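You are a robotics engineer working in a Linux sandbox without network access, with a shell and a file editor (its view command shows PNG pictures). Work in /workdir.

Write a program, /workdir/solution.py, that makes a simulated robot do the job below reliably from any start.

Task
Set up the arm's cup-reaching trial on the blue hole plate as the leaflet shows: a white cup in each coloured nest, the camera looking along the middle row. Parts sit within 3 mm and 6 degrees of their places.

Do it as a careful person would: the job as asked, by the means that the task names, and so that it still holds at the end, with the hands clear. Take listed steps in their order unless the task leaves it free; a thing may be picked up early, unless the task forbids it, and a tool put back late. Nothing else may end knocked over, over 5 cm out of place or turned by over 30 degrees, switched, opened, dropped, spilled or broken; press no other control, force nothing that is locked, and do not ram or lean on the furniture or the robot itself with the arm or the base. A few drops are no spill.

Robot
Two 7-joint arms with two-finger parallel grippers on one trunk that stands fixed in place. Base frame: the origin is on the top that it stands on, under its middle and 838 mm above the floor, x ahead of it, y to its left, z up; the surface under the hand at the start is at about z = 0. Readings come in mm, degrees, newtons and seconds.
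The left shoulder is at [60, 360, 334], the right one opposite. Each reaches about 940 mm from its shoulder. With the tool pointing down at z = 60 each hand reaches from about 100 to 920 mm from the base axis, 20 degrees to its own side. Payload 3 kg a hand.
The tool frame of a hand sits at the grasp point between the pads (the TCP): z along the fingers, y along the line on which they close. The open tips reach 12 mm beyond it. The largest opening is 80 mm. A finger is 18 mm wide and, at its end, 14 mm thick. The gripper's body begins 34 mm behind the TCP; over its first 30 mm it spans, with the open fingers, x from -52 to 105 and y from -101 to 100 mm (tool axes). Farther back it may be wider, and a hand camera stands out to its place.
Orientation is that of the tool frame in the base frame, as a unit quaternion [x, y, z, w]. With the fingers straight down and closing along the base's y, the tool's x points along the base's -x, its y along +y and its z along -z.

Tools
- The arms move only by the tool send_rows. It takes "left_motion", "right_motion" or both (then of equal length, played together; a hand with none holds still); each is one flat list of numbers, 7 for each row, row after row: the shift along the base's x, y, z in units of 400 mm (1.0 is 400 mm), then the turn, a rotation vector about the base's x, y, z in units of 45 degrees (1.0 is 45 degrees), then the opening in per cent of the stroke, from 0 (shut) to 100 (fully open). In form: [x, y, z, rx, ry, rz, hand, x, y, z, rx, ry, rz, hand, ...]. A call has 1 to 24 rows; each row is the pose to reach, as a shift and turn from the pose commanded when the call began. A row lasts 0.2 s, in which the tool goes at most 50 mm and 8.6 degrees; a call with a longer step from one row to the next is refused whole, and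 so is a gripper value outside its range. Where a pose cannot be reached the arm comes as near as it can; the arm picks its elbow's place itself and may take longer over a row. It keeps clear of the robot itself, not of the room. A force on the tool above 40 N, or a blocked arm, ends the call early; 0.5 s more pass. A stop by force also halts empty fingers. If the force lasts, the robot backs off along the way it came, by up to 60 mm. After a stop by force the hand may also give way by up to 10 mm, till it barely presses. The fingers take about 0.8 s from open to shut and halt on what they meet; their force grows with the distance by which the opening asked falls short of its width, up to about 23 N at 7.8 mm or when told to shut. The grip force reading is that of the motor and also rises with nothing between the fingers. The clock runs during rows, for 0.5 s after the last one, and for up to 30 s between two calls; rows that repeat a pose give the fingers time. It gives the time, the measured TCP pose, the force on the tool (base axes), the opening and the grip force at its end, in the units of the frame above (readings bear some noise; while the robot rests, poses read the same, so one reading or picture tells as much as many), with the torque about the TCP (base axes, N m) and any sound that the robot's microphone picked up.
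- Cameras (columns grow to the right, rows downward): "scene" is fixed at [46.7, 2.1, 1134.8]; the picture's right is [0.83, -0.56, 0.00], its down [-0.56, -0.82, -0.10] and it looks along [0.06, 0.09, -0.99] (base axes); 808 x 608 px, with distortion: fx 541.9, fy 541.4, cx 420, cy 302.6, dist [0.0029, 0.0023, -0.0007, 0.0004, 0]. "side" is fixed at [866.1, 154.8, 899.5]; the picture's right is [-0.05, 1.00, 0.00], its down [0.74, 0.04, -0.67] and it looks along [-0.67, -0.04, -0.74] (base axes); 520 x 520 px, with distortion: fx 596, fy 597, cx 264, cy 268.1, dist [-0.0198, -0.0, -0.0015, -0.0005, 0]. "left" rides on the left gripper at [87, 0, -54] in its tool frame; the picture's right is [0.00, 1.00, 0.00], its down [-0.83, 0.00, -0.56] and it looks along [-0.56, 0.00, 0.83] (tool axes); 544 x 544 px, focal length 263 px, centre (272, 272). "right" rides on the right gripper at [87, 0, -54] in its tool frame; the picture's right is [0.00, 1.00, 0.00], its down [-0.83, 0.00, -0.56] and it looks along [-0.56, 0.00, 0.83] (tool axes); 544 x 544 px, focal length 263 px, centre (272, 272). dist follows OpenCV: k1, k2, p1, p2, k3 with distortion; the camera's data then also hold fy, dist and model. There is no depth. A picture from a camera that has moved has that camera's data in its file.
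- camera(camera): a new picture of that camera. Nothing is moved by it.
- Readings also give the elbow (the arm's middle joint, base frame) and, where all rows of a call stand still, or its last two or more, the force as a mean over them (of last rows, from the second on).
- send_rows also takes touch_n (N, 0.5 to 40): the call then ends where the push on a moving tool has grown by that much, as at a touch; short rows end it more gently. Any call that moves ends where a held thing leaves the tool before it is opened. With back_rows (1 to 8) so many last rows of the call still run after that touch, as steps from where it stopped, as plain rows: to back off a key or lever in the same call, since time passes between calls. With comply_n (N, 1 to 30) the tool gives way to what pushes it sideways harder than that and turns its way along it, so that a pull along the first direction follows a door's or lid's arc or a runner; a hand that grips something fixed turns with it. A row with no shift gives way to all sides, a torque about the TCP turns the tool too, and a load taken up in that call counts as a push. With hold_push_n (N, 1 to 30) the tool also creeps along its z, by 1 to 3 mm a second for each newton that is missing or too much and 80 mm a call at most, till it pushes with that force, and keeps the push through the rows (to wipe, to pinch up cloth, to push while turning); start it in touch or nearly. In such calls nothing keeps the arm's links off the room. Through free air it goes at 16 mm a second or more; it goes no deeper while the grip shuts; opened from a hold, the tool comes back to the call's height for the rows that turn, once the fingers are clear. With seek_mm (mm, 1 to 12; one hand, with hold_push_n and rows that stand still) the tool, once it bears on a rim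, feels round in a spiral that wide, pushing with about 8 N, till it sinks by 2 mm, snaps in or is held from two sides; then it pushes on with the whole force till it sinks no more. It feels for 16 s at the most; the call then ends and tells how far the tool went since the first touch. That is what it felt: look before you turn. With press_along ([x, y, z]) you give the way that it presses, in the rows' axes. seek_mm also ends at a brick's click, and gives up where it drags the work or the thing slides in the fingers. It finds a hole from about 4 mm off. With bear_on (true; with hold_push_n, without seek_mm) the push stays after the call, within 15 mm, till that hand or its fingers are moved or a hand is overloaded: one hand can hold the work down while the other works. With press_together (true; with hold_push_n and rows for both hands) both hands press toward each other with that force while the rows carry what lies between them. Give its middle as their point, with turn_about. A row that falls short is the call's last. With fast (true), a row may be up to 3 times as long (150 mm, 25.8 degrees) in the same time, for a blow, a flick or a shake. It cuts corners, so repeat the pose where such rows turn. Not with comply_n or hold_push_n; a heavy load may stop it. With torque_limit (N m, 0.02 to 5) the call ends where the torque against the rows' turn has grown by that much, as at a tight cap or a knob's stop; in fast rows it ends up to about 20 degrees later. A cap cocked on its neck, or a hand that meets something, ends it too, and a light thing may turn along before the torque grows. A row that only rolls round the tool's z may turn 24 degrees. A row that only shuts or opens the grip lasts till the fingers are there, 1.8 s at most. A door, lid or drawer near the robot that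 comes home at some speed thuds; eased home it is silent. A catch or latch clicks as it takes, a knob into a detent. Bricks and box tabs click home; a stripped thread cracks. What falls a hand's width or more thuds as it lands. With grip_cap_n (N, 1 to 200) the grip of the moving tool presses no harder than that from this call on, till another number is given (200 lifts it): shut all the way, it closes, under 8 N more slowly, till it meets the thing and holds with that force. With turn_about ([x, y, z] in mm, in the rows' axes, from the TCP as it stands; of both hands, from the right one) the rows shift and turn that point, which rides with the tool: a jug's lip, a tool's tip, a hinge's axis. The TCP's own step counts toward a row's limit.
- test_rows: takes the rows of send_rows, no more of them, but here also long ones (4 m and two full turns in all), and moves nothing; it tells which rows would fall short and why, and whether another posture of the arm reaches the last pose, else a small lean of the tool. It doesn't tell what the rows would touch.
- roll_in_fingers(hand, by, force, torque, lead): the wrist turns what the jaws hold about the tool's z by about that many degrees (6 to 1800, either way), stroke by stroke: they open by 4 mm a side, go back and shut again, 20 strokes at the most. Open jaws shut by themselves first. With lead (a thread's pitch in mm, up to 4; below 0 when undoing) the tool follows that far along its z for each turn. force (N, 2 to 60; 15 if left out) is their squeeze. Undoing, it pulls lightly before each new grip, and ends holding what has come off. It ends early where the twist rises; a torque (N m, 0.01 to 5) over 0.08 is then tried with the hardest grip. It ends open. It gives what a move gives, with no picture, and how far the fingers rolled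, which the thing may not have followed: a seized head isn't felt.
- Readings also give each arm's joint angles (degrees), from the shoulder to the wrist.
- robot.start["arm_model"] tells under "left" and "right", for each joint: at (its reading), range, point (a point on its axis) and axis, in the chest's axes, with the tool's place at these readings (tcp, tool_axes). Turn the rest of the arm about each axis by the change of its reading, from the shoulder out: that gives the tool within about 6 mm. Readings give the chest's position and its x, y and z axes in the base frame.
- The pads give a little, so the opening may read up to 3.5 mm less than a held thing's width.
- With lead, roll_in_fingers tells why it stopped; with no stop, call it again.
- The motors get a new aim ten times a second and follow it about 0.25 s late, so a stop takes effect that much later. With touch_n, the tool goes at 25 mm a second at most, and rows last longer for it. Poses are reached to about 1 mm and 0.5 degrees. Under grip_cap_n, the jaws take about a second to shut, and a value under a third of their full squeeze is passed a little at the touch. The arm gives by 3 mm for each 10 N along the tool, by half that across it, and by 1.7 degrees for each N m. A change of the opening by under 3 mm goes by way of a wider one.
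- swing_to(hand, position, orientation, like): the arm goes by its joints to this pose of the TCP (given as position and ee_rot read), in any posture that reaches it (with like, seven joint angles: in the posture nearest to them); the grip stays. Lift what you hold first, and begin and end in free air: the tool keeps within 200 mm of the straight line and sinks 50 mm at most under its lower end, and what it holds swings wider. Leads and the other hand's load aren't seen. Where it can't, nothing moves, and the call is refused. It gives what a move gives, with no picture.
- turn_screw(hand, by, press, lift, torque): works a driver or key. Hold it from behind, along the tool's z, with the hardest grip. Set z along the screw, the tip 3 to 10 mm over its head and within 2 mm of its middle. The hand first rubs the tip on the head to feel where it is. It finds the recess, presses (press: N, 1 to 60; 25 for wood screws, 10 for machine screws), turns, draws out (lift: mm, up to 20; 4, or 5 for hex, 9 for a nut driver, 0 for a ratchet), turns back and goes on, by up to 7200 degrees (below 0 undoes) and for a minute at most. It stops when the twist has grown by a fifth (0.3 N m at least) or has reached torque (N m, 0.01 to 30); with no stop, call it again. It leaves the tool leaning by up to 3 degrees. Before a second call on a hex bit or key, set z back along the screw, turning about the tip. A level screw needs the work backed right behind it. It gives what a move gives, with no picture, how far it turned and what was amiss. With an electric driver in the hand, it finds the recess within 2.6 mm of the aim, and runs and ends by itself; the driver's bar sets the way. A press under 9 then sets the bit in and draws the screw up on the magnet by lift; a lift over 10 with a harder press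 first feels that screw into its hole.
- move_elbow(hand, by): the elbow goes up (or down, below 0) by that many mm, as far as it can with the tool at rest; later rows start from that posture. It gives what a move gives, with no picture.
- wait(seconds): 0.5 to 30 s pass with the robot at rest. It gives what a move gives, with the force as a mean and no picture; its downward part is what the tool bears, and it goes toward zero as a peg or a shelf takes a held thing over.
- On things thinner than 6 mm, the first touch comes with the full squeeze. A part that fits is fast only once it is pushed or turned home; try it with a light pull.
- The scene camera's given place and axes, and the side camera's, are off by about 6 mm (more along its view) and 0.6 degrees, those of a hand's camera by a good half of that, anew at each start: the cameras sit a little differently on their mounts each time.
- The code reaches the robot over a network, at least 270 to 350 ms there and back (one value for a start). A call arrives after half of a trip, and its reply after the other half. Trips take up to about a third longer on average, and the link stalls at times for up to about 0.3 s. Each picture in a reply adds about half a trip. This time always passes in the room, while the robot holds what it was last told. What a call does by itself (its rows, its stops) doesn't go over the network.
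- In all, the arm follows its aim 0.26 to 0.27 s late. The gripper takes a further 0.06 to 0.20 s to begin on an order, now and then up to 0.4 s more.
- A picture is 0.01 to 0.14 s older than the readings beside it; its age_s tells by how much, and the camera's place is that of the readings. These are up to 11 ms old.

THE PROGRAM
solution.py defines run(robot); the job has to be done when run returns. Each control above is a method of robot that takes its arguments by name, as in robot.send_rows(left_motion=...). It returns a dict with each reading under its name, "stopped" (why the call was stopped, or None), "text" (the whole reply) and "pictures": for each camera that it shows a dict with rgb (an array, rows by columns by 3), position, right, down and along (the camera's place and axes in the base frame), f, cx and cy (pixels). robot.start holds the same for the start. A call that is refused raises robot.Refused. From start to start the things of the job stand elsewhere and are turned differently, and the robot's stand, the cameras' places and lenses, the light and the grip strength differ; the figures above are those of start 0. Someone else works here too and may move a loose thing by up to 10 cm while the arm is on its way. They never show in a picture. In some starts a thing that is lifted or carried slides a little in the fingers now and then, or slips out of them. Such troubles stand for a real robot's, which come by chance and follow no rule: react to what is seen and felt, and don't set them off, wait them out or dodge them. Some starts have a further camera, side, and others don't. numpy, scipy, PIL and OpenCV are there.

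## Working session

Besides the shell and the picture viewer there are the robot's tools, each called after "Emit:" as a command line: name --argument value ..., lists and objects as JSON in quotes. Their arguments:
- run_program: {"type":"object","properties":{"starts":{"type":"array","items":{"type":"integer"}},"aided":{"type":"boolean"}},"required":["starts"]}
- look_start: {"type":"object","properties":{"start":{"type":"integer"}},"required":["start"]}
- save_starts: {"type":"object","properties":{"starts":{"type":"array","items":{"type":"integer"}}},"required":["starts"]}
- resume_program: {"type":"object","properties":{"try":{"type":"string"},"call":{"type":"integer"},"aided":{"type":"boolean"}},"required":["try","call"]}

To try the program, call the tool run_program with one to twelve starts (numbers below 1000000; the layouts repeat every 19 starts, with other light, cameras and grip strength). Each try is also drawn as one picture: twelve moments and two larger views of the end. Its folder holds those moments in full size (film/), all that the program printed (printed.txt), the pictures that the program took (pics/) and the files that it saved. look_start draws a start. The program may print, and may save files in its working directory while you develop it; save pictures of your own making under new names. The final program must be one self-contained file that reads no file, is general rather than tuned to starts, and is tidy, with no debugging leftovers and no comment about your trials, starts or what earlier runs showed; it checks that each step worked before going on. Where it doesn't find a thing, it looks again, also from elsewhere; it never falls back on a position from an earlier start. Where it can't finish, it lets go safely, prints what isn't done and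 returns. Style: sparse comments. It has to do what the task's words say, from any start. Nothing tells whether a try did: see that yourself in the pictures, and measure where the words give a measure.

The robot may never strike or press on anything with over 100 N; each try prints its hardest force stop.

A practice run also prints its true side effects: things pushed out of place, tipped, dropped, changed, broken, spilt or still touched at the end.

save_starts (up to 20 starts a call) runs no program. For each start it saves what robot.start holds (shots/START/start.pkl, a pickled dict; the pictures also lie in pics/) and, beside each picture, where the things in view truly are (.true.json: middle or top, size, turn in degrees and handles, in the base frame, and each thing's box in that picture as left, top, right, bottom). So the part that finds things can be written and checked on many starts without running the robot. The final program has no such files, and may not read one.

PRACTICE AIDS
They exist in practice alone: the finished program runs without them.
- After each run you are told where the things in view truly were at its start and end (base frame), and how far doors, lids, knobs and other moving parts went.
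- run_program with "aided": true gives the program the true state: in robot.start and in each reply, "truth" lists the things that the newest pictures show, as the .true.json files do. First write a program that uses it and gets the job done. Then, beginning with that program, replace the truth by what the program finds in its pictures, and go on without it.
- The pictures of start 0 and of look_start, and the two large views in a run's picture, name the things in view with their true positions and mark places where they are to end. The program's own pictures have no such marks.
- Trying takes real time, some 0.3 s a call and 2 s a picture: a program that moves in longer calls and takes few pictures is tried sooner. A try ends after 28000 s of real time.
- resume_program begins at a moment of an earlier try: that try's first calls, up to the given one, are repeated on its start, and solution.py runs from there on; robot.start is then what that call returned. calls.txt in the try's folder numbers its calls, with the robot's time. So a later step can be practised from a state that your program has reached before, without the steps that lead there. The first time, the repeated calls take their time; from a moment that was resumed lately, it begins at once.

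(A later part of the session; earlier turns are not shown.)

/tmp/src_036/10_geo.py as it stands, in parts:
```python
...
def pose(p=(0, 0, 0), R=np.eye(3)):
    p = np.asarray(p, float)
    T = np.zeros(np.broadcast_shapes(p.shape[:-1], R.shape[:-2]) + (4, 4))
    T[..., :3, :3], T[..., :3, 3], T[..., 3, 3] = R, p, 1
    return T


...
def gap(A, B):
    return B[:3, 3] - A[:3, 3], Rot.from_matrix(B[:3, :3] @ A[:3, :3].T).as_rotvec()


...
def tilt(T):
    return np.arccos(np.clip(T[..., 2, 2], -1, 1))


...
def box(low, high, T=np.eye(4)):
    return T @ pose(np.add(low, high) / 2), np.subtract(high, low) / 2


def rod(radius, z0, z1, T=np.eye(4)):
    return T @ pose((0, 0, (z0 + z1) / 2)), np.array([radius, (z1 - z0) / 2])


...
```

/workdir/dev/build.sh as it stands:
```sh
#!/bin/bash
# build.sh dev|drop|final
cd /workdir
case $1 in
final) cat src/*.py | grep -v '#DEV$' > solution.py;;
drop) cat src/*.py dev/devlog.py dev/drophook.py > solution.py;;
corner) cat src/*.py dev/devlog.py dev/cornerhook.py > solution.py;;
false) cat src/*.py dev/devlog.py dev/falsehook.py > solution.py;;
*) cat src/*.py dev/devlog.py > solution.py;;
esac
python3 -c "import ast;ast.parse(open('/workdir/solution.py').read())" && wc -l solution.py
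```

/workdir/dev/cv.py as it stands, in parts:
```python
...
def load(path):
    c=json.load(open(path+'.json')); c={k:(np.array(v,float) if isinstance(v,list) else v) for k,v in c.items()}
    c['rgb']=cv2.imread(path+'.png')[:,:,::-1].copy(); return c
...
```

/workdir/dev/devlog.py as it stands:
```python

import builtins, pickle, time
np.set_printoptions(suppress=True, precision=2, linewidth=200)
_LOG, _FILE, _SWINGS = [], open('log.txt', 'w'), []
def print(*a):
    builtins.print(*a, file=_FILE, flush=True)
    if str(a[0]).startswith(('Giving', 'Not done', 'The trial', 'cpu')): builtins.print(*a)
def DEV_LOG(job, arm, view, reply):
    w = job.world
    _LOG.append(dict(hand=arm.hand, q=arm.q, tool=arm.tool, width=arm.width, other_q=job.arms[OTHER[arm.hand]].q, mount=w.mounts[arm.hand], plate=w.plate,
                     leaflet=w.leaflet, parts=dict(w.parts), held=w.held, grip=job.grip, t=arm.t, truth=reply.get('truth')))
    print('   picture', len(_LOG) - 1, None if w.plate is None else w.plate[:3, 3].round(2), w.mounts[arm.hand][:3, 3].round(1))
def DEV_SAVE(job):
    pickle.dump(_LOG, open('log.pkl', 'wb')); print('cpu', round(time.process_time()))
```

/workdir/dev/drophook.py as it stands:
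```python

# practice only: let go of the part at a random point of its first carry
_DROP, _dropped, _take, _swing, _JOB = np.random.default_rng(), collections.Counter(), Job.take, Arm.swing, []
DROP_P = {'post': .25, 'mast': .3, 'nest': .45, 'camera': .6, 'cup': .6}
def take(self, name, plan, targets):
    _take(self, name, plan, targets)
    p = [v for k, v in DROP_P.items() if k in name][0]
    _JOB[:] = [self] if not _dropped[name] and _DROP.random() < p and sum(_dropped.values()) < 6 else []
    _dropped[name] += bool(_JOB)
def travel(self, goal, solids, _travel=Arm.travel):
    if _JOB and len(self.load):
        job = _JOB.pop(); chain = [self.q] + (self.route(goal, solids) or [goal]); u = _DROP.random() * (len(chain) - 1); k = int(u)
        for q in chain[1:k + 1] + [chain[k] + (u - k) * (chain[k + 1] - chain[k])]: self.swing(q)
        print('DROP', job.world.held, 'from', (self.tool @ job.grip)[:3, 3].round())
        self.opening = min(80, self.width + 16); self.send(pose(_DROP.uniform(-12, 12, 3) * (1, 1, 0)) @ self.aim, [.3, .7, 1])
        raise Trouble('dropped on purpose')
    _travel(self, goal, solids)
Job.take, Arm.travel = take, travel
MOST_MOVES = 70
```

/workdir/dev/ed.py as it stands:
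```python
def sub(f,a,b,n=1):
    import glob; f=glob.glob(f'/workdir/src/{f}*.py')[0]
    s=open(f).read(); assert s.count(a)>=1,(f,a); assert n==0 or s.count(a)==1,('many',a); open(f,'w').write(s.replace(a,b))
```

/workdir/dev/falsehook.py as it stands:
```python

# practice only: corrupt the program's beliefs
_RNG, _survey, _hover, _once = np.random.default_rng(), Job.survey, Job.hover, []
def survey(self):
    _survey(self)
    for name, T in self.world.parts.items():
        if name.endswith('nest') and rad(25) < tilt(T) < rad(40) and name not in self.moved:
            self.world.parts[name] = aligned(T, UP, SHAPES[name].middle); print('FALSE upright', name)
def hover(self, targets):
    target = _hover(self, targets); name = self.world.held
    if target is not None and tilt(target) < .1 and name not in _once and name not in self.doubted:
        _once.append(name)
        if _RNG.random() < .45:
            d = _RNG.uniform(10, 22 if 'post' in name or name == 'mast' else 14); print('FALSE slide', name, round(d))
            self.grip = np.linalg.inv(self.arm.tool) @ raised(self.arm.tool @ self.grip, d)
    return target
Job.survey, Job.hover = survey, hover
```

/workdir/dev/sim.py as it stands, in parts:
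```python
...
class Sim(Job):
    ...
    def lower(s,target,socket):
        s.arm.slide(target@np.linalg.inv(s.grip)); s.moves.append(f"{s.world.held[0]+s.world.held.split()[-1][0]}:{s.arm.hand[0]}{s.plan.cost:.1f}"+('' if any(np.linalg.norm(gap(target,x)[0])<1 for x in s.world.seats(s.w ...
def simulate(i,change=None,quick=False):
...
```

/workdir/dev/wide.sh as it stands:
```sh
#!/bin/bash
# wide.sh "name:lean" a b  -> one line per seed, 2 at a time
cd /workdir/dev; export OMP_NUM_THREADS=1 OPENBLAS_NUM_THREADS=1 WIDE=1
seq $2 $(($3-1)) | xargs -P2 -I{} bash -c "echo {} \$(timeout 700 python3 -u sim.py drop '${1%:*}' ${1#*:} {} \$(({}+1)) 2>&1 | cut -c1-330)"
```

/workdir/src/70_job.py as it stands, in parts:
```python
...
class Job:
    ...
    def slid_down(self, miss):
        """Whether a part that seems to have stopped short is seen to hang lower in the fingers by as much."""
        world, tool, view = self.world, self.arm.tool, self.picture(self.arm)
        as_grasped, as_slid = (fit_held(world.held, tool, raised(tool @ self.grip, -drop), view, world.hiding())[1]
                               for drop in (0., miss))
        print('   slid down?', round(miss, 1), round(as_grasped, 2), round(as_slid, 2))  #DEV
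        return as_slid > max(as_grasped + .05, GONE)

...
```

```bash
cd /workdir; dev/build.sh final; for r in runs/037*; do echo == $r; grep -v "^  [0-9]\|picture\|again\|track\|^found" $r/log.txt | cut -c1-60 | sed 's/ to \[.*//; s/\[0. 0. 0.\]//g' | tr '\n' '|' | tr -s ' '; echo; done; paste -d'\n' /tmp/z5_old.txt | grep -v "\[\] \[\]$"; echo NEW; cat /tmp/z5_new.txt
```

```text
1907 solution.py
== runs/037_start308
FALSE upright green nest|FALSE upright red nest|MOVE tall post left 6.5| in hand 0.41 0.42 | lowered [ 0.6 -0.8 0.5]|MOVE medium post left 1.1| in hand 0.58 0.59 |FALSE slide medium post 16| in hand -0.03 0.61 [ 3.3 0.1 15.5] [-0. 0.2 0. ]| lowered [ 0.1 -0.6 0.2]|MOVE medium post left 0.6| in hand 0.58 0.59 | lowered [ 1. 0.1 -0.1]|MOVE short post left 1.6| in hand 0.55 0.56 |FALSE slide short post 11| in hand 0.02 0.55 [-1.1 -0. 11.6] [ 0. -0.2 0. ]| lowered [ 0.1 -0.4 -0.7]|MOVE short post left 1.1| in hand 0.56 0.57 | lowered [ 0.2 0.3 -0. ]|MOVE mast left 1.2| in hand 0.51 0.53 | lowered [ 0.4 -0.6 0.2]|MOVE red nest left 1.5| in hand 0.31 0.48 |FALSE slide red nest 13| lowered [-10.2 3. 20.1]| slid down? 20.1 0.13 0.37|not where expected: red nest|MOVE red nest right 9.8|REFUSED [ -12. -34. 76. 149. -3. 68. -116.] [-107. |REFUSED [ -12. -34. 76. 149. -3. 68. -116.] [-79. | in hand 0.54 0.6 | lowered [ 0. -0.3 0.5]|MOVE red nest left 6.9| in hand 0.48 0.51 | lowered [-0.4 0.2 1.1]|MOVE yellow nest left 1.5| in hand 0.65 0.66 | lowered [ 0.3 -0.6 0.2]|MOVE green nest left 1.8| in hand 0.16 0.18 |the green nest does not sit in the fingers as expected| in hand 0.1 0.2 | lowered [ 0.4 -0.5 8.8]|not where expected: green nest|MOVE green nest right 2.2| in hand 0.62 0.64 | lowered [0.9 0.4 0.1]|MOVE camera right 1.6| in hand 0.45 0.44 [ 0. -0. -0.] [-0.5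 0. -3. ]|FALSE slide camera 11| lowered [-0. 0.8 11. ]| slid down? 11.0 0.17 0.56| lens check [ 0. 0. -2.99]|MOVE cup 1 left 1.4| in hand 0.42 0.43 |FALSE slide cup 1 11| lowered [-0.2 -0.7 11. ]| slid down? 11.0 0.32 0.4|MOVE cup 3 right 0.9| in hand 0.56 0.57 |FALSE slide cup 3 14| lowered [ 0.2 0.8 13.4]| slid down? 13.4 0.22 0.5|MOVE cup 2 right 2.3| in hand 0.43 0.44 |FALSE slide cup 2 10| lowered [ 0.2 0.1 10. ]| slid down? 10.0 0.23 0.37|The trial is set up.|cpu 122|
== runs/037_start312
FALSE upright green nest|FALSE upright red nest|MOVE tall post left 1.1| in hand 0.53 0.53 | lowered [-0.2 -0.4 0. ]|MOVE medium post left 0.6| in hand 0.58 0.6 |FALSE slide medium post 11| lowered [-0.4 -1.7 11.1]| slid down? 11.1 0.04 0.53|MOVE short post right 2.3| in hand 0.55 0.54 | lowered [ 0.1 -0.2 -0.2]|MOVE mast right 1.0| in hand 0.49 0.49 |FALSE slide mast 18| lowered [-0.6 -0.9 16.4]| slid down? 16.4 0.11 0.42|MOVE red nest right 3.9| in hand 0.32 0.35 | lowered [-7.1 0.8 8.7]|FALSE upright green nest|MOVE red nest left 2.1| in hand 0.7 0.72 | lowered [-0.3 -0.5 -0.9]|MOVE yellow nest left 1.4|the fingers did not close on the yellow nest as they should|FALSE upright yellow nest|FALSE upright green nest|MOVE yellow nest left 2.2| in hand 0.34 0.39 | lowered [-0.3 3.9 9.7]| slid down? 9.7 0.32 0.21| in hand 0.29 0.36 | lowered [-5.2 5.6 9.5]|not where expected: yellow nest|FALSE upright green nest|MOVE yellow nest right 4.4| in hand 0.58 0.58 | lowered [0.1 0.8 1.2]|MOVE green nest left 3.4| in hand 0.12 0.44 [-14.5 0. 0.6] [ -0. -33.1 0. ]| lowered [ 0.4 -1.5 -1.3]|MOVE camera left 5.7| in hand 0.47 0.47 |FALSE slide camera 12| lowered [-1. -0.7 11.5]| slid down? 11.5 0.05 0.39| lens check [ -0. -0. -122.5]|MOVE camera right 1.5| in hand 0.44 0.47 [ 0. -0. 0.] [ 0. 0.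 -0.4]| lowered [0.2 0.9 0.2]| lens check [ 0. 0. -0.99]|MOVE cup 3 right 1.2| in hand 0.49 0.49 |FALSE slide cup 3 12| lowered [ 0.6 0.9 12.1]| slid down? 12.1 0.12 0.45|MOVE cup 1 left 1.0| in hand 0.48 0.49 | lowered [ 0.9 -0.6 0.1]|MOVE cup 2 left 1.0| in hand 0.49 0.49 | lowered [ 0.2 -0.9 -0. ]|The trial is set up.|cpu 146|
== runs/037_start322
FALSE upright yellow nest|FALSE upright red nest|MOVE tall post left 1.1| in hand 0.56 0.57 | lowered [ 0.3 -0.1 0.2]|MOVE medium post left 3.4| in hand 0.54 0.54 | lowered [0.7 0.3 0.1]|MOVE short post left 2.1| in hand 0.47 0.48 | lowered [ 0.7 -0.2 -0.2]|MOVE mast left 1.4| in hand 0.42 0.41 | lowered [ 0.2 -0.6 -0. ]|MOVE red nest left 1.6| in hand 0.11 0.39 [-15.3 0. 4.6] [ -0. -29.5 -0. ]| lowered [-0.5 -0.1 -3.9]|FALSE upright yellow nest|MOVE yellow nest right 1.4| in hand 0.3 0.48 [-18.3 0. 7.7] [ -0. -17.6 0. ]| lowered [-0.5 0.2 0.3]|not where expected: yellow nest|MOVE yellow nest right 3.1| in hand 0.52 0.53 | lowered [ 1. 0.2 -0.5]|MOVE green nest right 1.4| in hand 0.58 0.59 | lowered [0.2 1.1 0.2]|MOVE camera right 2.5| in hand 0.54 0.55 |FALSE slide camera 14| lowered [ 0.7 0.9 13.7]| slid down? 13.7 0.19 0.53| lens check [ 0. 0. -2.49]|MOVE cup 2 right 2.9| in hand 0.38 0.4 | lowered [0.4 0.6 0.1]|MOVE cup 1 left 1.8| in hand 0.4 0.31 |FALSE slide cup 1 12| lowered [ 0.3 -0.1 12.4]| slid down? 12.4 0.22 0.29|MOVE cup 3 left 5.3| in hand 0.4 0.53 | lowered [ 0.1 0.2 -0.6]|The trial is set up.|cpu 84|
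1 13 [] [('cup 1', (10, 11)), ('camera', (5, 18)), ('cup 1', (6, 17))]
3 42 [] [('mast', (14, 0)), ('green nest', (3, 14))]
4 13 [] [('tall post', (3, 11)), ('green nest', (3, 18)), ('red nest', (8, 20))]
5 17 [] [('cup 1', (10, 24))]
6 16 [] [('cup 1', (8, 21))]
8 15 [] [('yellow nest', (3, 17))]
10 26 [] [('red nest', (9, 33))]
12 15 [] [('camera', (6, 17)), ('red nest', (4, 23))]
13 18 [] [('yellow nest', (3, 16))]
15 14 [] [('yellow nest', (4, 34))]
16 20 [] [('green nest', (3, 19)), ('cup 3', (9, 18))]
17 13 [] [('cup 1', (5, 17))]
NEW
0 20 [] []
1 14 [] []
2 14 [] []
3 14 [] []
4 18 [] []
5 15 [] []
6 18 [] []
7 15 [] []
8 14 [] []
9 16 [] []
10 21 [] []
11 13 [] []
12 13 [] []
13 13 [] []
14 13 [] []
15 12 [] []
16 12 [] []
17 15 [] []
18 16 [] []
```

```bash
cd /workdir/dev; export OMP_NUM_THREADS=1 OPENBLAS_NUM_THREADS=1; cat > e4.py <<'EOF'
from ed import sub
sub('70','''and tells how far short of it the part stays."""''','''and tells how far off it the hand stays."""''')
sub('70',"        return arm.tool[2, 3] - tool[2, 3]\n","        return gap(tool, arm.tool)[0]\n")
sub('70','''            miss = self.lower(pose(aside) @ target, socket)
            if miss < (9.5 if socket else 6 if tilt(target) < .1 else 20) or self.slid_down(miss):
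''','''            *drift, miss = self.lower(pose(aside) @ target, socket)
            astray, allowed = miss > 3 and np.hypot(*drift) > 5, 9.5 if socket else 6 if tilt(target) < .1 else 20
            if not astray and (miss < allowed or self.slid_down(miss)):
''')
EOF
python3 e4.py; sed -i "s/:.0f}')); return 0\.$/:.0f}')); return np.zeros(3)/" sim.py; grep -c "np.zeros(3)" sim.py; (python3 sim.py -v 13 > /tmp/s13.txt 2>&1 & python3 sim.py -v 3 > /tmp/s3.txt 2>&1; wait); cut -c1-150 /tmp/s13.txt; tail -1 /tmp/s3.txt; python3 - <<'EOF'
import pickle,numpy as np
P=pickle.load(open('w13.pkl','rb'))[2]; print({n:T[:3,3].round().tolist() for n,T in P.items()})
EOF
cat drophook.py; grep -h "MOVE \(short\|cup 3\)" ../runs/*start{13,146,165,203,222,241,260}/log.txt 2>/dev/null
```

```text
1
MOVE tall post left 2.9 to [278. -50.  31.] 2 hold [-7. -0. 42.] 90.0 open 40
MOVE tall post left 6.1 to [ 365. -100.    4.] 24 hold [-5.  0. 62.] 50.0 open 40
MOVE medium post left 1.0 to [365.  10.   4.] 24 hold [ 0.  0. 43.] 0.0 open 40
MOVE short post left 7.0 to [255. -45.   4.] 24 hold [ 1.  2. 38.] 40.0 open 40
MOVE mast left 1.1 to [310. 120.   4.] 24 hold [  0.   0. 103.] 0.0 open 40
MOVE red nest right 4.4 to [255. -45.  34.] 24 hold [ 0.  0. 22.] 40.0 open 66
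MOVE yellow nest right 1.6 to [365.  10.  59.] 24 hold [ 0.  0. 22.] 10.0 open 66
MOVE green nest left 2.3 to [ 365. -100.   84.] 24 hold [ 0.  0. 22.] 0.0 open 66
MOVE camera left 2.2 to [310. 120. 119.] 1 hold [ 0.  0. 56.] 0.0 open 54.4
MOVE cup 3 left 5.9 to [255. -45.  54.] 24 hold [ 1. -5. 41.] 50.0 open 66
MOVE cup 1 left 1.1 to [365.  10.  79.] 24 hold [ 0.  0. 37.] 10.0 open 66
MOVE cup 2 right 3.0 to [ 365. -100.  104.] 24 hold [ 0.  0. 37.] 30.0 open 66
13 ok 333s cpu 24 tp:l2.9*90 tp:l6.1 mp:l1.0 sp:l7.0 mm:l1.1 rn:r4.4 yn:r1.6 gn:l2.3 cc:l2.2 c3:l5.9 c1:l1.1 c2:r3.0 []
3 ok 332s cpu 31 tp:l1.8 mp:r4.5 sp:l3.9 mm:l2.5 yn:l6.1 rn:r2.9 gn:l3.3 cc:r4.1 c2:r1.5 c3:r2.3 c1:r1.7 []
{'tall post': [224.0, -26.0, 13.0], 'medium post': [445.0, 75.0, 0.0], 'short post': [164.0, -265.0, 0.0], 'mast': [415.0, -215.0, 4.0], 'green nest': [155.0, -125.0, 0.0], 'yellow nest': [161.0, 52.0, 0.0], 'red nest': [311.0, 207.0, 2.0], 'cup 1': [470.0, 329.0, 0.0], 'cup 2': [228.0, 347.0, 0.0], 'cup 3': [109.0, 229.0, 0.0], 'camera': [420.0, 136.0, 0.0]}

# practice only: let go of the part at a random point of its first carry
_DROP, _dropped, _take, _swing, _JOB = np.random.default_rng(), collections.Counter(), Job.take, Arm.swing, []
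DROP_P = {'post': .25, 'mast': .3, 'nest': .45, 'camera': .6, 'cup': .6}
def take(self, name, plan, targets):
    _take(self, name, plan, targets)
    p = [v for k, v in DROP_P.items() if k in name][0]
    _JOB[:] = [self] if not _dropped[name] and _DROP.random() < p and sum(_dropped.values()) < 6 else []
    _dropped[name] += bool(_JOB)
def travel(self, goal, solids, _travel=Arm.travel):
    if _JOB and len(self.load):
        job = _JOB.pop(); chain = [self.q] + (self.route(goal, solids) or [goal]); u = _DROP.random() * (len(chain) - 1); k = int(u)
        for q in chain[1:k + 1] + [chain[k] + (u - k) * (chain[k + 1] - chain[k])]: self.swing(q)
        print('DROP', job.world.held, 'from', (self.tool @ job.grip)[:3, 3].round())
        self.opening = min(80, self.width + 16); self.send(pose(_DROP.uniform(-12, 12, 3) * (1, 1, 0)) @ self.aim, [.3, .7, 1])
        raise Trouble('dropped on purpose')
    _travel(self, goal, solids)
Job.take, Arm.travel = take, travel
MOST_MOVES = 70
MOVE short post left 3.1 to [255. -45.   4.] 24 hold [ 0.  0. 34.] 20.0 open 40
MOVE cup 3 right 2.9 to [255. -45.  54.] 24 hold [ 0.  0. 37.] 20.0 open 66
MOVE cup 3 left 3.7 to [255. -45.  54.] 24 hold [ 0.  0. 37.] 10.0 open 66
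MOVE short post left 2.8 to [255. -45.   4.] 24 hold [ 0.  0. 34.] 20.0 open 40
MOVE cup 3 right 3.6 to [255. -45.  54.] 24 hold [ 0.  0. 37.] 20.0 open 66
MOVE short post left 2.8 to [255. -45.   4.] 24 hold [ 0.  0. 34.] 20.0 open 40
MOVE cup 3 right 2.1 to [ 365. -100.  104.] 24 hold [ 0.  0. 37.] 30.0 open 66
MOVE short post left 2.8 to [255. -45.   4.] 24 hold [ 0.  0. 34.] 20.0 open 40
MOVE cup 3 left 1.1 to [365.  10.  79.] 24 hold [ 0.  0. 37.] 10.0 open 66
MOVE short post right 4.3 to [254. -45.   4.] 24 hold [ 3.  1. 37.] 50.0 open 40
```

```bash
cd /workdir/dev; export OMP_NUM_THREADS=1 OPENBLAS_NUM_THREADS=1; cat > e5.py <<'EOF'
from ed import sub
sub('10',"return [box((-164, -87, 0), (89, 87, 161), foot), rod(105, 161, 345, foot)]","return [box((-160, -y, 0), (x, y, 158), foot) for x, y in ((88, 77), (79, 86))] + [rod(105, 161, 345, foot)]")
EOF
python3 e5.py; (python3 sim.py -v 13 > /tmp/s13.txt 2>&1 & python3 sim.py -v 16 > /tmp/s3.txt 2>&1; wait); grep "short\|cup 3\|ok" /tmp/s13.txt; tail -1 /tmp/s3.txt; ./build.sh dev; head -c 1500 /tmp/w_all.txt; grep -c . /tmp/w_all.txt /tmp/w_cam.txt /tmp/w_cup.txt; grep -c STUCK /tmp/w_all.txt /tmp/w_cam.txt /tmp/w_cup.txt
```

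```text
MOVE short post left 4.3 to [255. -45.   4.] 24 hold [ 1.  1. 38.] 30.0 open 40
MOVE cup 3 right 5.8 to [255. -45.  54.] 24 hold [ 0.  0. 37.] 30.0 open 66
13 ok 338s cpu 25 tp:l2.9*90 tp:l6.1 mp:l1.0 sp:l4.3 mm:l1.0 rn:r4.4 yn:r1.6 gn:l2.3 cc:l2.2 c3:r5.8 c1:r1.5 c2:r2.4 []
16 ok 397s cpu 44 tp:l1.8*90 tp:l5.8 mp:l1.0 sp:l1.6 mm:l1.2 rn:l1.5 yn:l2.4 gn:l1.6 PUSH-cc:r[62.  0.]z45l30 cc:r5.0*93 cc:r5.1 cc:r1.6 c2:r1.3 c1:r1.4 c3:r2.0 []
1943 solution.py
51 short post 90 [259. 3. 31.] 13 ok 56s cpu 7 sp:l3.4*90 sp:r6.8 []
52 short post 90 [303. -63. 31.] 14 ok 58s cpu 7 sp:l4.0*90 sp:r7.1 []
50 short post 90 [137. 128. 13.] 12 ok 74s cpu 31 c2:r2.0*0 sp:r3.6*90 sp:r7.1 []
54 short post 90 [127. 25. 13.] 16 ok 49s cpu 17 sp:r11.5*90 sp:r6.8 []
53 short post 90 [-12. 186. 13.] 15 STUCK I find no way to grasp the short post 25s cpu 56 c2:r2.4*0 []
56 short post 90 [ 459. -326. 13.] 18 ok 48s cpu 7 sp:r3.0*90 sp:l6.6 []
55 short post 90 [ 8. -119. 13.] 17 ok 67s cpu 32 PUSH-sp:l[ 54. -31.]z38l30 PUSH-sp:l[ 26. -26.]z24l15 sp:r7.9 []
57 short post 90 [431. 35. 13.] 0 ok 48s cpu 6 sp:l3.1*90 sp:l6.4 []
59 short post 90 [367. 271. 13.] 2 ok 56s cpu 9 sp:l5.6*90 sp:r7.7 []
60 short post 90 [192. 70. 31.] 3 ok 57s cpu 30 sp:r3.6*90 sp:l10.7 []
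58 short post 90 [183. 314. 13.] 1 STUCK I find no way to grasp the short post 69s cpu 81 yn:r3.4*0 cc:r1.9*0 c3:r1.1*0 []
62 short post 90 [437. 351. 13.] 5 ok 29s cpu 3 sp:r7.5 []
63 short post 90 [350. 404. 13.] 6 ok 57s cpu 8 sp:l4.4*90 sp:r7.1 []
64 short post 90 [ 546. -323. 13.] 7 ok 53s cpu 7 sp:r10.6*90 sp:r7.6 []
65 short post 90 [277. -39. 31.] 8 ok 46s cpu 25 sp:r5.3*90 sp:r6.7 []
61 short post 90 [266. 409. 13.] MOCK: rows out of reach left [-73. -47. 108. 172. 84. 53. 114.] 4 ok 94s cpu 112 PUSH-sp:l[-24. -89.]z34l15 PUSH-sp:r[ 18. -32.]z24l15 sp:r2.7*90 sp:l9.1 ['no clear way for the left arm', 'no clear way for the right arm']
67 mast 90 [ 253. -288. 13.] 10 ok 51s cpu 17 mm:l3.9/tmp/w_all.txt:72
/tmp/w_cam.txt:30
/tmp/w_cup.txt:20
/tmp/w_all.txt:6
/tmp/w_cam.txt:0
/tmp/w_cup.txt:0
```

```bash
cd /workdir/dev; awk '{print $2,$3,$1}' /tmp/w_all.txt | sort | awk '{k=$1" "$2; if(!(k in lo)||$3<lo[k])lo[k]=$3; if($3>hi[k])hi[k]=$3} END{for(k in lo)print k,lo[k],hi[k]}'; grep STUCK /tmp/w_all.txt | cut -c1-120; (nohup bash -c './wide.sh "short post:90" 50 66; ./wide.sh mast:90 66 82; ./wide.sh camera:93 0 20' > /tmp/w_new.txt 2>&1 &)
```

```text
red nest 82 93
mast 90 66 81
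short post 50 65
green nest 94 109
tall post 110 121
53 short post 90 [-12. 186. 13.] 15 STUCK I find no way to grasp the short post 25s cpu 56 c2:r2.4*0 []
58 short post 90 [183. 314. 13.] 1 STUCK I find no way to grasp the short post 69s cpu 81 yn:r3.4*0 cc:r1.9*0 c3:r1.1*0 
83 red nest 34 [ 189. -354. 15.] 7 STUCK I find no way to grasp the red nest 0s cpu 34 []
91 red nest 34 [168. 338. 15.] 15 STUCK I find no way to grasp the red nest 26s cpu 68 c3:r3.2*0 []
94 green nest 180 [138. 291. 15.] 18 STUCK I find no way to grasp the green nest 62s cpu 89 c2:r2.7*0 c3:l19.0*0 []
101 green nest 180 [174. 348. 15.] 6 STUCK I find no way to grasp the green nest 26s cpu 75 c2:r2.7*0 []
```

Emit:
run_program --starts '[317,307,318,341,311,314]' --aided true

```text
start 317: the program ran to its end; ended at 673 s after 315 calls; force stops 0; side effects: none; picture: runs/038_start317/film.png
truly, at the start (base frame, mm): short post middle [164.0, -265.0, 22.0], turned 15.0 degrees; red cup nest middle [311.0, 199.0, 14.0], turned 104.0 degrees; white trial cup middle [229.0, 347.0, 25.0], turned 69.0 degrees; medium post middle [445.0, 75.0, 35.0], turned 21.0 degrees; yellow cup nest middle [161.0, 52.0, 15.0], turned -52.0 degrees; white trial cup middle [110.0, 229.0, 25.0], turned 169.0 degrees; tall post middle [177.0, -19.0, 13.0], turned -97.0 degrees; green cup nest middle [155.0, -124.0, 15.0], turned 27.0 degrees; white trial cup middle [470.0, 329.0, 25.0], turned 165.0 degrees; camera mast middle [415.0, -215.0, 69.0], turned -90.0 degrees; white trial camera middle [421.0, 139.0, 39.0], turned 164.0 degrees; leaflet middle [585.0, -42.0, 133.0], turned -89.0 degrees; cell camera head middle [877.0, 431.0, 123.0], turned to 0.0 degrees (shut -90.0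, open 90.0); camera lead middle [802.0, 521.0, 19.0]; cell camera lens middle [898.0, 405.0, 132.0], turned to -0.1 degrees (shut -15.0, open 60.0); cell camera middle [876.0, 451.0, 87.0], turned -90.0 degrees
truly, at the end (base frame, mm): short post middle [255.0, -45.0, 26.0], turned 18.0 degrees; red cup nest middle [255.0, -45.0, 49.0], turned 102.0 degrees; white trial cup middle [365.0, -100.0, 129.0], turned 54.0 degrees; medium post middle [365.0, 10.0, 39.0], turned 81.0 degrees; yellow cup nest middle [366.0, 10.0, 74.0], turned -156.0 degrees; white trial cup middle [257.0, -46.0, 79.0], turned -131.0 degrees; tall post middle [365.0, -100.0, 51.0], turned -100.0 degrees; green cup nest middle [365.0, -100.0, 99.0], turned 87.0 degrees; white trial cup middle [365.0, 11.0, 104.0], turned 91.0 degrees; camera mast middle [310.0, 120.0, 69.0], turned -75.0 degrees; white trial camera middle [310.0, 117.0, 158.0], turned 2.0 degrees
truly, parts that move: cell camera head turns from -90 (shut) to 90 (open) degrees: 0 at the start, 0 to 0 on the way, 0 at the end; cell camera lens turns from -15 (shut) to 60 (open) degrees: -0.1 at the start, -0.1 to -0.1 on the way, -0.1 at the end; tester lid clamp turns from 0 (shut) to 90 (open) degrees: 90 at the start, 90 to 90 on the way, 90 at the end; tester lid turns from 0 (shut) to 100 (open) degrees: -0 at the start, -0 to -0 on the way, -0 at the end; sprung pin bed slides from 0 (shut) to 1 (open) mm: -0 at the start, -0 to -0 on the way, -0 at the end
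The trial is set up.
cpu 100

start 307: the program ran to its end; ended at 493 s after 231 calls; force stops 0; side effects: none; picture: runs/038_start307/film.png
truly, at the start (base frame, mm): short post middle [210.0, -310.0, 22.0], turned 83.0 degrees; red cup nest middle [297.0, 191.0, 15.0], turned 117.0 degrees; white trial cup middle [377.0, 353.0, 25.0], turned 75.0 degrees; medium post middle [38.0, 80.0, 35.0], turned -67.0 degrees; yellow cup nest middle [110.0, -52.0, 14.0], turned -174.0 degrees; white trial cup middle [406.0, 242.0, 25.0], turned -164.0 degrees; tall post middle [85.0, -127.0, 47.0], turned 16.0 degrees; green cup nest middle [323.0, 54.0, 14.0], turned 92.0 degrees; white trial cup middle [250.0, 346.0, 25.0], turned -132.0 degrees; camera mast middle [315.0, -215.0, 69.0], turned -90.0 degrees; white trial camera middle [52.0, 157.0, 39.0], turned 178.0 degrees; leaflet middle [473.0, -102.0, 133.0], turned -91.0 degrees; cell camera head middle [777.0, 431.0, 123.0], turned to 0.0 degrees (shut -90.0, open 90.0); cell camera lens middle [798.0, 406.0, 132.0], turned to -0.1 degrees (shut -15.0, open 60.0); camera lead middle [702.0, 521.0, 19.0]; cell camera middle [776.0, 451.0, 87.0], turned -90.0 degrees
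truly, at the end (base frame, mm): short post middle [155.0, -45.0, 26.0], turned 72.0 degrees; red cup nest middle [155.0, -45.0, 49.0], turned -154.0 degrees; white trial cup middle [265.0, -100.0, 129.0], turned -30.0 degrees; medium post middle [265.0, 10.0, 39.0], turned -112.0 degrees; yellow cup nest middle [265.0, 10.0, 74.0], turned 153.0 degrees; white trial cup middle [155.0, -44.0, 79.0], turned 15.0 degrees; tall post middle [265.0, -100.0, 51.0], turned 45.0 degrees; green cup nest middle [265.0, -100.0, 99.0], turned 100.0 degrees; white trial cup middle [267.0, 10.0, 104.0], turned -87.0 degrees; camera mast middle [210.0, 120.0, 69.0], turned -61.0 degrees; white trial camera middle [210.0, 117.0, 158.0], turned 0.0 degrees
truly, parts that move: cell camera head turns from -90 (shut) to 90 (open) degrees: 0 at the start, 0 to 0 on the way, 0 at the end; cell camera lens turns from -15 (shut) to 60 (open) degrees: -0.1 at the start, -0.1 to -0.1 on the way, -0.1 at the end; tester lid clamp turns from 0 (shut) to 90 (open) degrees: 90 at the start, 90 to 90 on the way, 90 at the end; tester lid turns from 0 (shut) to 100 (open) degrees: -0 at the start, -0 to -0 on the way, -0 at the end; sprung pin bed slides from 0 (shut) to 1 (open) mm: -0 at the start, -0 to -0 on the way, -0 at the end
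The trial is set up.
cpu 62

start 318: the program ran to its end; ended at 525 s after 260 calls; force stops 0; side effects: none; picture: runs/038_start318/film.png
truly, at the start (base frame, mm): short post middle [441.0, 61.0, 22.0], turned 174.0 degrees; red cup nest middle [425.0, -62.0, 15.0], turned 34.0 degrees; white trial cup middle [418.0, 356.0, 25.0], turned 94.0 degrees; medium post middle [187.0, -33.0, 35.0], turned -177.0 degrees; yellow cup nest middle [263.0, 305.0, 15.0], turned -112.0 degrees; white trial cup middle [332.0, 388.0, 25.0], turned -179.0 degrees; tall post middle [449.0, -327.0, 47.0], turned -143.0 degrees; green cup nest middle [132.0, -131.0, 15.0], turned -156.0 degrees; white trial cup middle [48.0, 205.0, 25.0], turned -9.0 degrees; camera mast middle [415.0, -215.0, 69.0], turned -90.0 degrees; white trial camera middle [263.0, 168.0, 39.0], turned -58.0 degrees; leaflet middle [579.0, 10.0, 133.0], turned -90.0 degrees; cell camera head middle [877.0, 431.0, 123.0], turned to 0.0 degrees (shut -90.0, open 90.0); camera lead middle [802.0, 521.0, 19.0]; cell camera lens middle [898.0, 405.0, 132.0], turned to -0.1 degrees (shut -15.0, open 60.0); cell camera middle [876.0, 451.0, 87.0], turned -90.0 degrees
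truly, at the end (base frame, mm): short post middle [255.0, -45.0, 26.0], turned 159.0 degrees; red cup nest middle [254.0, -45.0, 49.0], turned 34.0 degrees; white trial cup middle [365.0, 11.0, 104.0], turned 20.0 degrees; medium post middle [365.0, 10.0, 39.0], turned -88.0 degrees; yellow cup nest middle [365.0, 10.0, 74.0], turned 173.0 degrees; white trial cup middle [366.0, -100.0, 129.0], turned 105.0 degrees; tall post middle [365.0, -100.0, 51.0], turned -143.0 degrees; green cup nest middle [365.0, -100.0, 99.0], turned 124.0 degrees; white trial cup middle [255.0, -46.0, 79.0], turned 51.0 degrees; camera mast middle [310.0, 120.0, 69.0], turned -75.0 degrees; white trial camera middle [310.0, 117.0, 158.0], turned 1.0 degrees
truly, parts that move: cell camera head turns from -90 (shut) to 90 (open) degrees: 0 at the start, 0 to 0 on the way, 0 at the end; cell camera lens turns from -15 (shut) to 60 (open) degrees: -0.1 at the start, -0.1 to -0.1 on the way, -0.1 at the end; tester lid clamp turns from 0 (shut) to 90 (open) degrees: 90 at the start, 90 to 90 on the way, 90 at the end; tester lid turns from 0 (shut) to 100 (open) degrees: -0 at the start, -0 to -0 on the way, -0 at the end; sprung pin bed slides from 0 (shut) to 1 (open) mm: -0 at the start, -0 to -0 on the way, -0 at the end
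The trial is set up.
cpu 63

start 341: the program ran to its end; ended at 531 s after 260 calls; force stops 0; side effects: none; picture: runs/038_start341/film.png
truly, at the start (base frame, mm): short post middle [165.0, -211.0, 22.0], turned -98.0 degrees; red cup nest middle [412.0, 96.0, 14.0], turned -88.0 degrees; white trial cup middle [127.0, 202.0, 25.0], turned 77.0 degrees; medium post middle [100.0, 16.0, 35.0], turned 178.0 degrees; yellow cup nest middle [207.0, 185.0, 14.0], turned -90.0 degrees; white trial cup middle [177.0, 421.0, 25.0], turned -18.0 degrees; tall post middle [414.0, -114.0, 47.0], turned -66.0 degrees; green cup nest middle [429.0, 197.0, 15.0], turned 74.0 degrees; white trial cup middle [463.0, 445.0, 25.0], turned 72.0 degrees; camera mast middle [415.0, -165.0, 69.0], turned -90.0 degrees; white trial camera middle [299.0, 360.0, 39.0], turned -96.0 degrees; leaflet middle [616.0, -18.0, 133.0], turned -99.0 degrees
truly, at the end (base frame, mm): short post middle [255.0, 5.0, 26.0], turned -128.0 degrees; red cup nest middle [255.0, 5.0, 49.0], turned 26.0 degrees; white trial cup middle [256.0, 5.0, 79.0], turned 152.0 degrees; medium post middle [365.0, 60.0, 39.0], turned -168.0 degrees; yellow cup nest middle [365.0, 60.0, 74.0], turned -64.0 degrees; white trial cup middle [366.0, -49.0, 129.0], turned 12.0 degrees; tall post middle [365.0, -50.0, 51.0], turned -110.0 degrees; green cup nest middle [365.0, -50.0, 99.0], turned 45.0 degrees; white trial cup middle [365.0, 61.0, 104.0], turned 72.0 degrees; camera mast middle [310.0, 170.0, 69.0], turned -165.0 degrees; white trial camera middle [310.0, 167.0, 158.0], turned 2.0 degrees
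truly, parts that move: tester lid turns from 0 (shut) to 100 (open) degrees: -0 at the start, -0 to -0 on the way, -0 at the end; sprung pin bed slides from 0 (shut) to 1 (open) mm: -0 at the start, -0 to -0 on the way, -0 at the end; tester lid clamp turns from 0 (shut) to 90 (open) degrees: 90 at the start, 90 to 90 on the way, 90 at the end
The trial is set up.
cpu 58

start 311: the program ran to its end; ended at 767 s after 383 calls; force stops 0; side effects: none; picture: runs/038_start311/film.png
truly, at the start (base frame, mm): short post middle [332.0, -314.0, 22.0], turned 121.0 degrees; red cup nest middle [323.0, 309.0, 15.0], turned 114.0 degrees; white trial cup middle [105.0, 208.0, 25.0], turned 47.0 degrees; medium post middle [91.0, -48.0, 35.0], turned 171.0 degrees; yellow cup nest middle [162.0, 48.0, 15.0], turned 108.0 degrees; white trial cup middle [491.0, 318.0, 25.0], turned 176.0 degrees; tall post middle [433.0, -135.0, 47.0], turned 11.0 degrees; green cup nest middle [196.0, -43.0, 14.0], turned 55.0 degrees; white trial cup middle [407.0, 355.0, 25.0], turned -20.0 degrees; camera mast middle [415.0, -215.0, 69.0], turned -90.0 degrees; white trial camera middle [445.0, -47.0, 24.0], turned 80.0 degrees; leaflet middle [577.0, 13.0, 133.0], turned -91.0 degrees; cell camera head middle [877.0, 431.0, 123.0], turned to 0.0 degrees (shut -90.0, open 90.0); cell camera lens middle [898.0, 405.0, 132.0], turned to -0.1 degrees (shut -15.0, open 60.0); cell camera middle [876.0, 451.0, 87.0], turned -90.0 degrees
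truly, at the end (base frame, mm): short post middle [255.0, -45.0, 26.0], turned -66.0 degrees; red cup nest middle [255.0, -46.0, 49.0], turned 84.0 degrees; white trial cup middle [255.0, -44.0, 79.0], turned 75.0 degrees; medium post middle [365.0, 10.0, 39.0], turned -130.0 degrees; yellow cup nest middle [365.0, 10.0, 74.0], turned 122.0 degrees; white trial cup middle [365.0, 10.0, 104.0], turned 72.0 degrees; tall post middle [365.0, -100.0, 51.0], turned -19.0 degrees; green cup nest middle [365.0, -100.0, 99.0], turned 71.0 degrees; white trial cup middle [365.0, -99.0, 129.0], turned -35.0 degrees; camera mast middle [310.0, 120.0, 69.0], turned 15.0 degrees; white trial camera middle [310.0, 117.0, 158.0], turned -2.0 degrees
truly, parts that move: cell camera head turns from -90 (shut) to 90 (open) degrees: 0 at the start, 0 to 0 on the way, 0 at the end; cell camera lens turns from -15 (shut) to 60 (open) degrees: -0.1 at the start, -0.1 to -0.1 on the way, -0.1 at the end; tester lid clamp turns from 0 (shut) to 90 (open) degrees: 90 at the start, 90 to 90 on the way, 90 at the end; tester lid turns from 0 (shut) to 100 (open) degrees: -0 at the start, -0 to -0 on the way, -0 at the end; sprung pin bed slides from 0 (shut) to 1 (open) mm: -0 at the start, -0 to -0 on the way, -0 at the end
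The trial is set up.
cpu 104

start 314: the program ran to its end; ended at 664 s after 300 calls; force stops 0; side effects: none; picture: runs/038_start314/film.png
truly, at the start (base frame, mm): short post middle [180.0, -39.0, 13.0], turned 87.0 degrees; red cup nest middle [264.0, 168.0, 14.0], turned -158.0 degrees; white trial cup middle [250.0, 320.0, 25.0], turned -159.0 degrees; medium post middle [235.0, -289.0, 35.0], turned -1.0 degrees; yellow cup nest middle [126.0, 72.0, 15.0], turned -46.0 degrees; white trial cup middle [402.0, 330.0, 25.0], turned 23.0 degrees; tall post middle [447.0, -63.0, 13.0], turned -96.0 degrees; green cup nest middle [141.0, -109.0, 15.0], turned 164.0 degrees; white trial cup middle [374.0, 187.0, 25.0], turned -63.0 degrees; camera mast middle [415.0, -215.0, 69.0], turned -90.0 degrees; white trial camera middle [517.0, 367.0, 39.0], turned 123.0 degrees; leaflet middle [616.0, -64.0, 133.0], turned -81.0 degrees; camera lead middle [802.0, 521.0, 19.0]; cell camera head middle [877.0, 431.0, 123.0], turned to 0.0 degrees (shut -90.0, open 90.0); cell camera lens middle [898.0, 406.0, 132.0], turned to -0.1 degrees (shut -15.0, open 60.0)
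truly, at the end (base frame, mm): short post middle [255.0, -45.0, 26.0], turned 157.0 degrees; red cup nest middle [255.0, -45.0, 49.0], turned 34.0 degrees; white trial cup middle [366.0, -100.0, 129.0], turned -129.0 degrees; medium post middle [365.0, 10.0, 39.0], turned 59.0 degrees; yellow cup nest middle [365.0, 10.0, 74.0], turned -136.0 degrees; white trial cup middle [255.0, -45.0, 79.0], turned -125.0 degrees; tall post middle [365.0, -100.0, 51.0], turned 56.0 degrees; green cup nest middle [365.0, -100.0, 99.0], turned 75.0 degrees; white trial cup middle [366.0, 10.0, 104.0], turned -19.0 degrees; camera mast middle [310.0, 120.0, 69.0], turned -44.0 degrees; white trial camera middle [310.0, 117.0, 158.0], turned 1.0 degrees
truly, parts that move: cell camera head turns from -90 (shut) to 90 (open) degrees: 0 at the start, 0 to 0 on the way, 0 at the end; cell camera lens turns from -15 (shut) to 60 (open) degrees: -0.1 at the start, -0.1 to -0.1 on the way, -0.1 at the end; tester lid clamp turns from 0 (shut) to 90 (open) degrees: 90 at the start, 90 to 90 on the way, 90 at the end; tester lid turns from 0 (shut) to 100 (open) degrees: -0 at the start, -0 to -0 on the way, -0 at the end; sprung pin bed slides from 0 (shut) to 1 (open) mm: -0 at the start, -0 to -0 on the way, -0 at the end
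The trial is set up.
cpu 97
```

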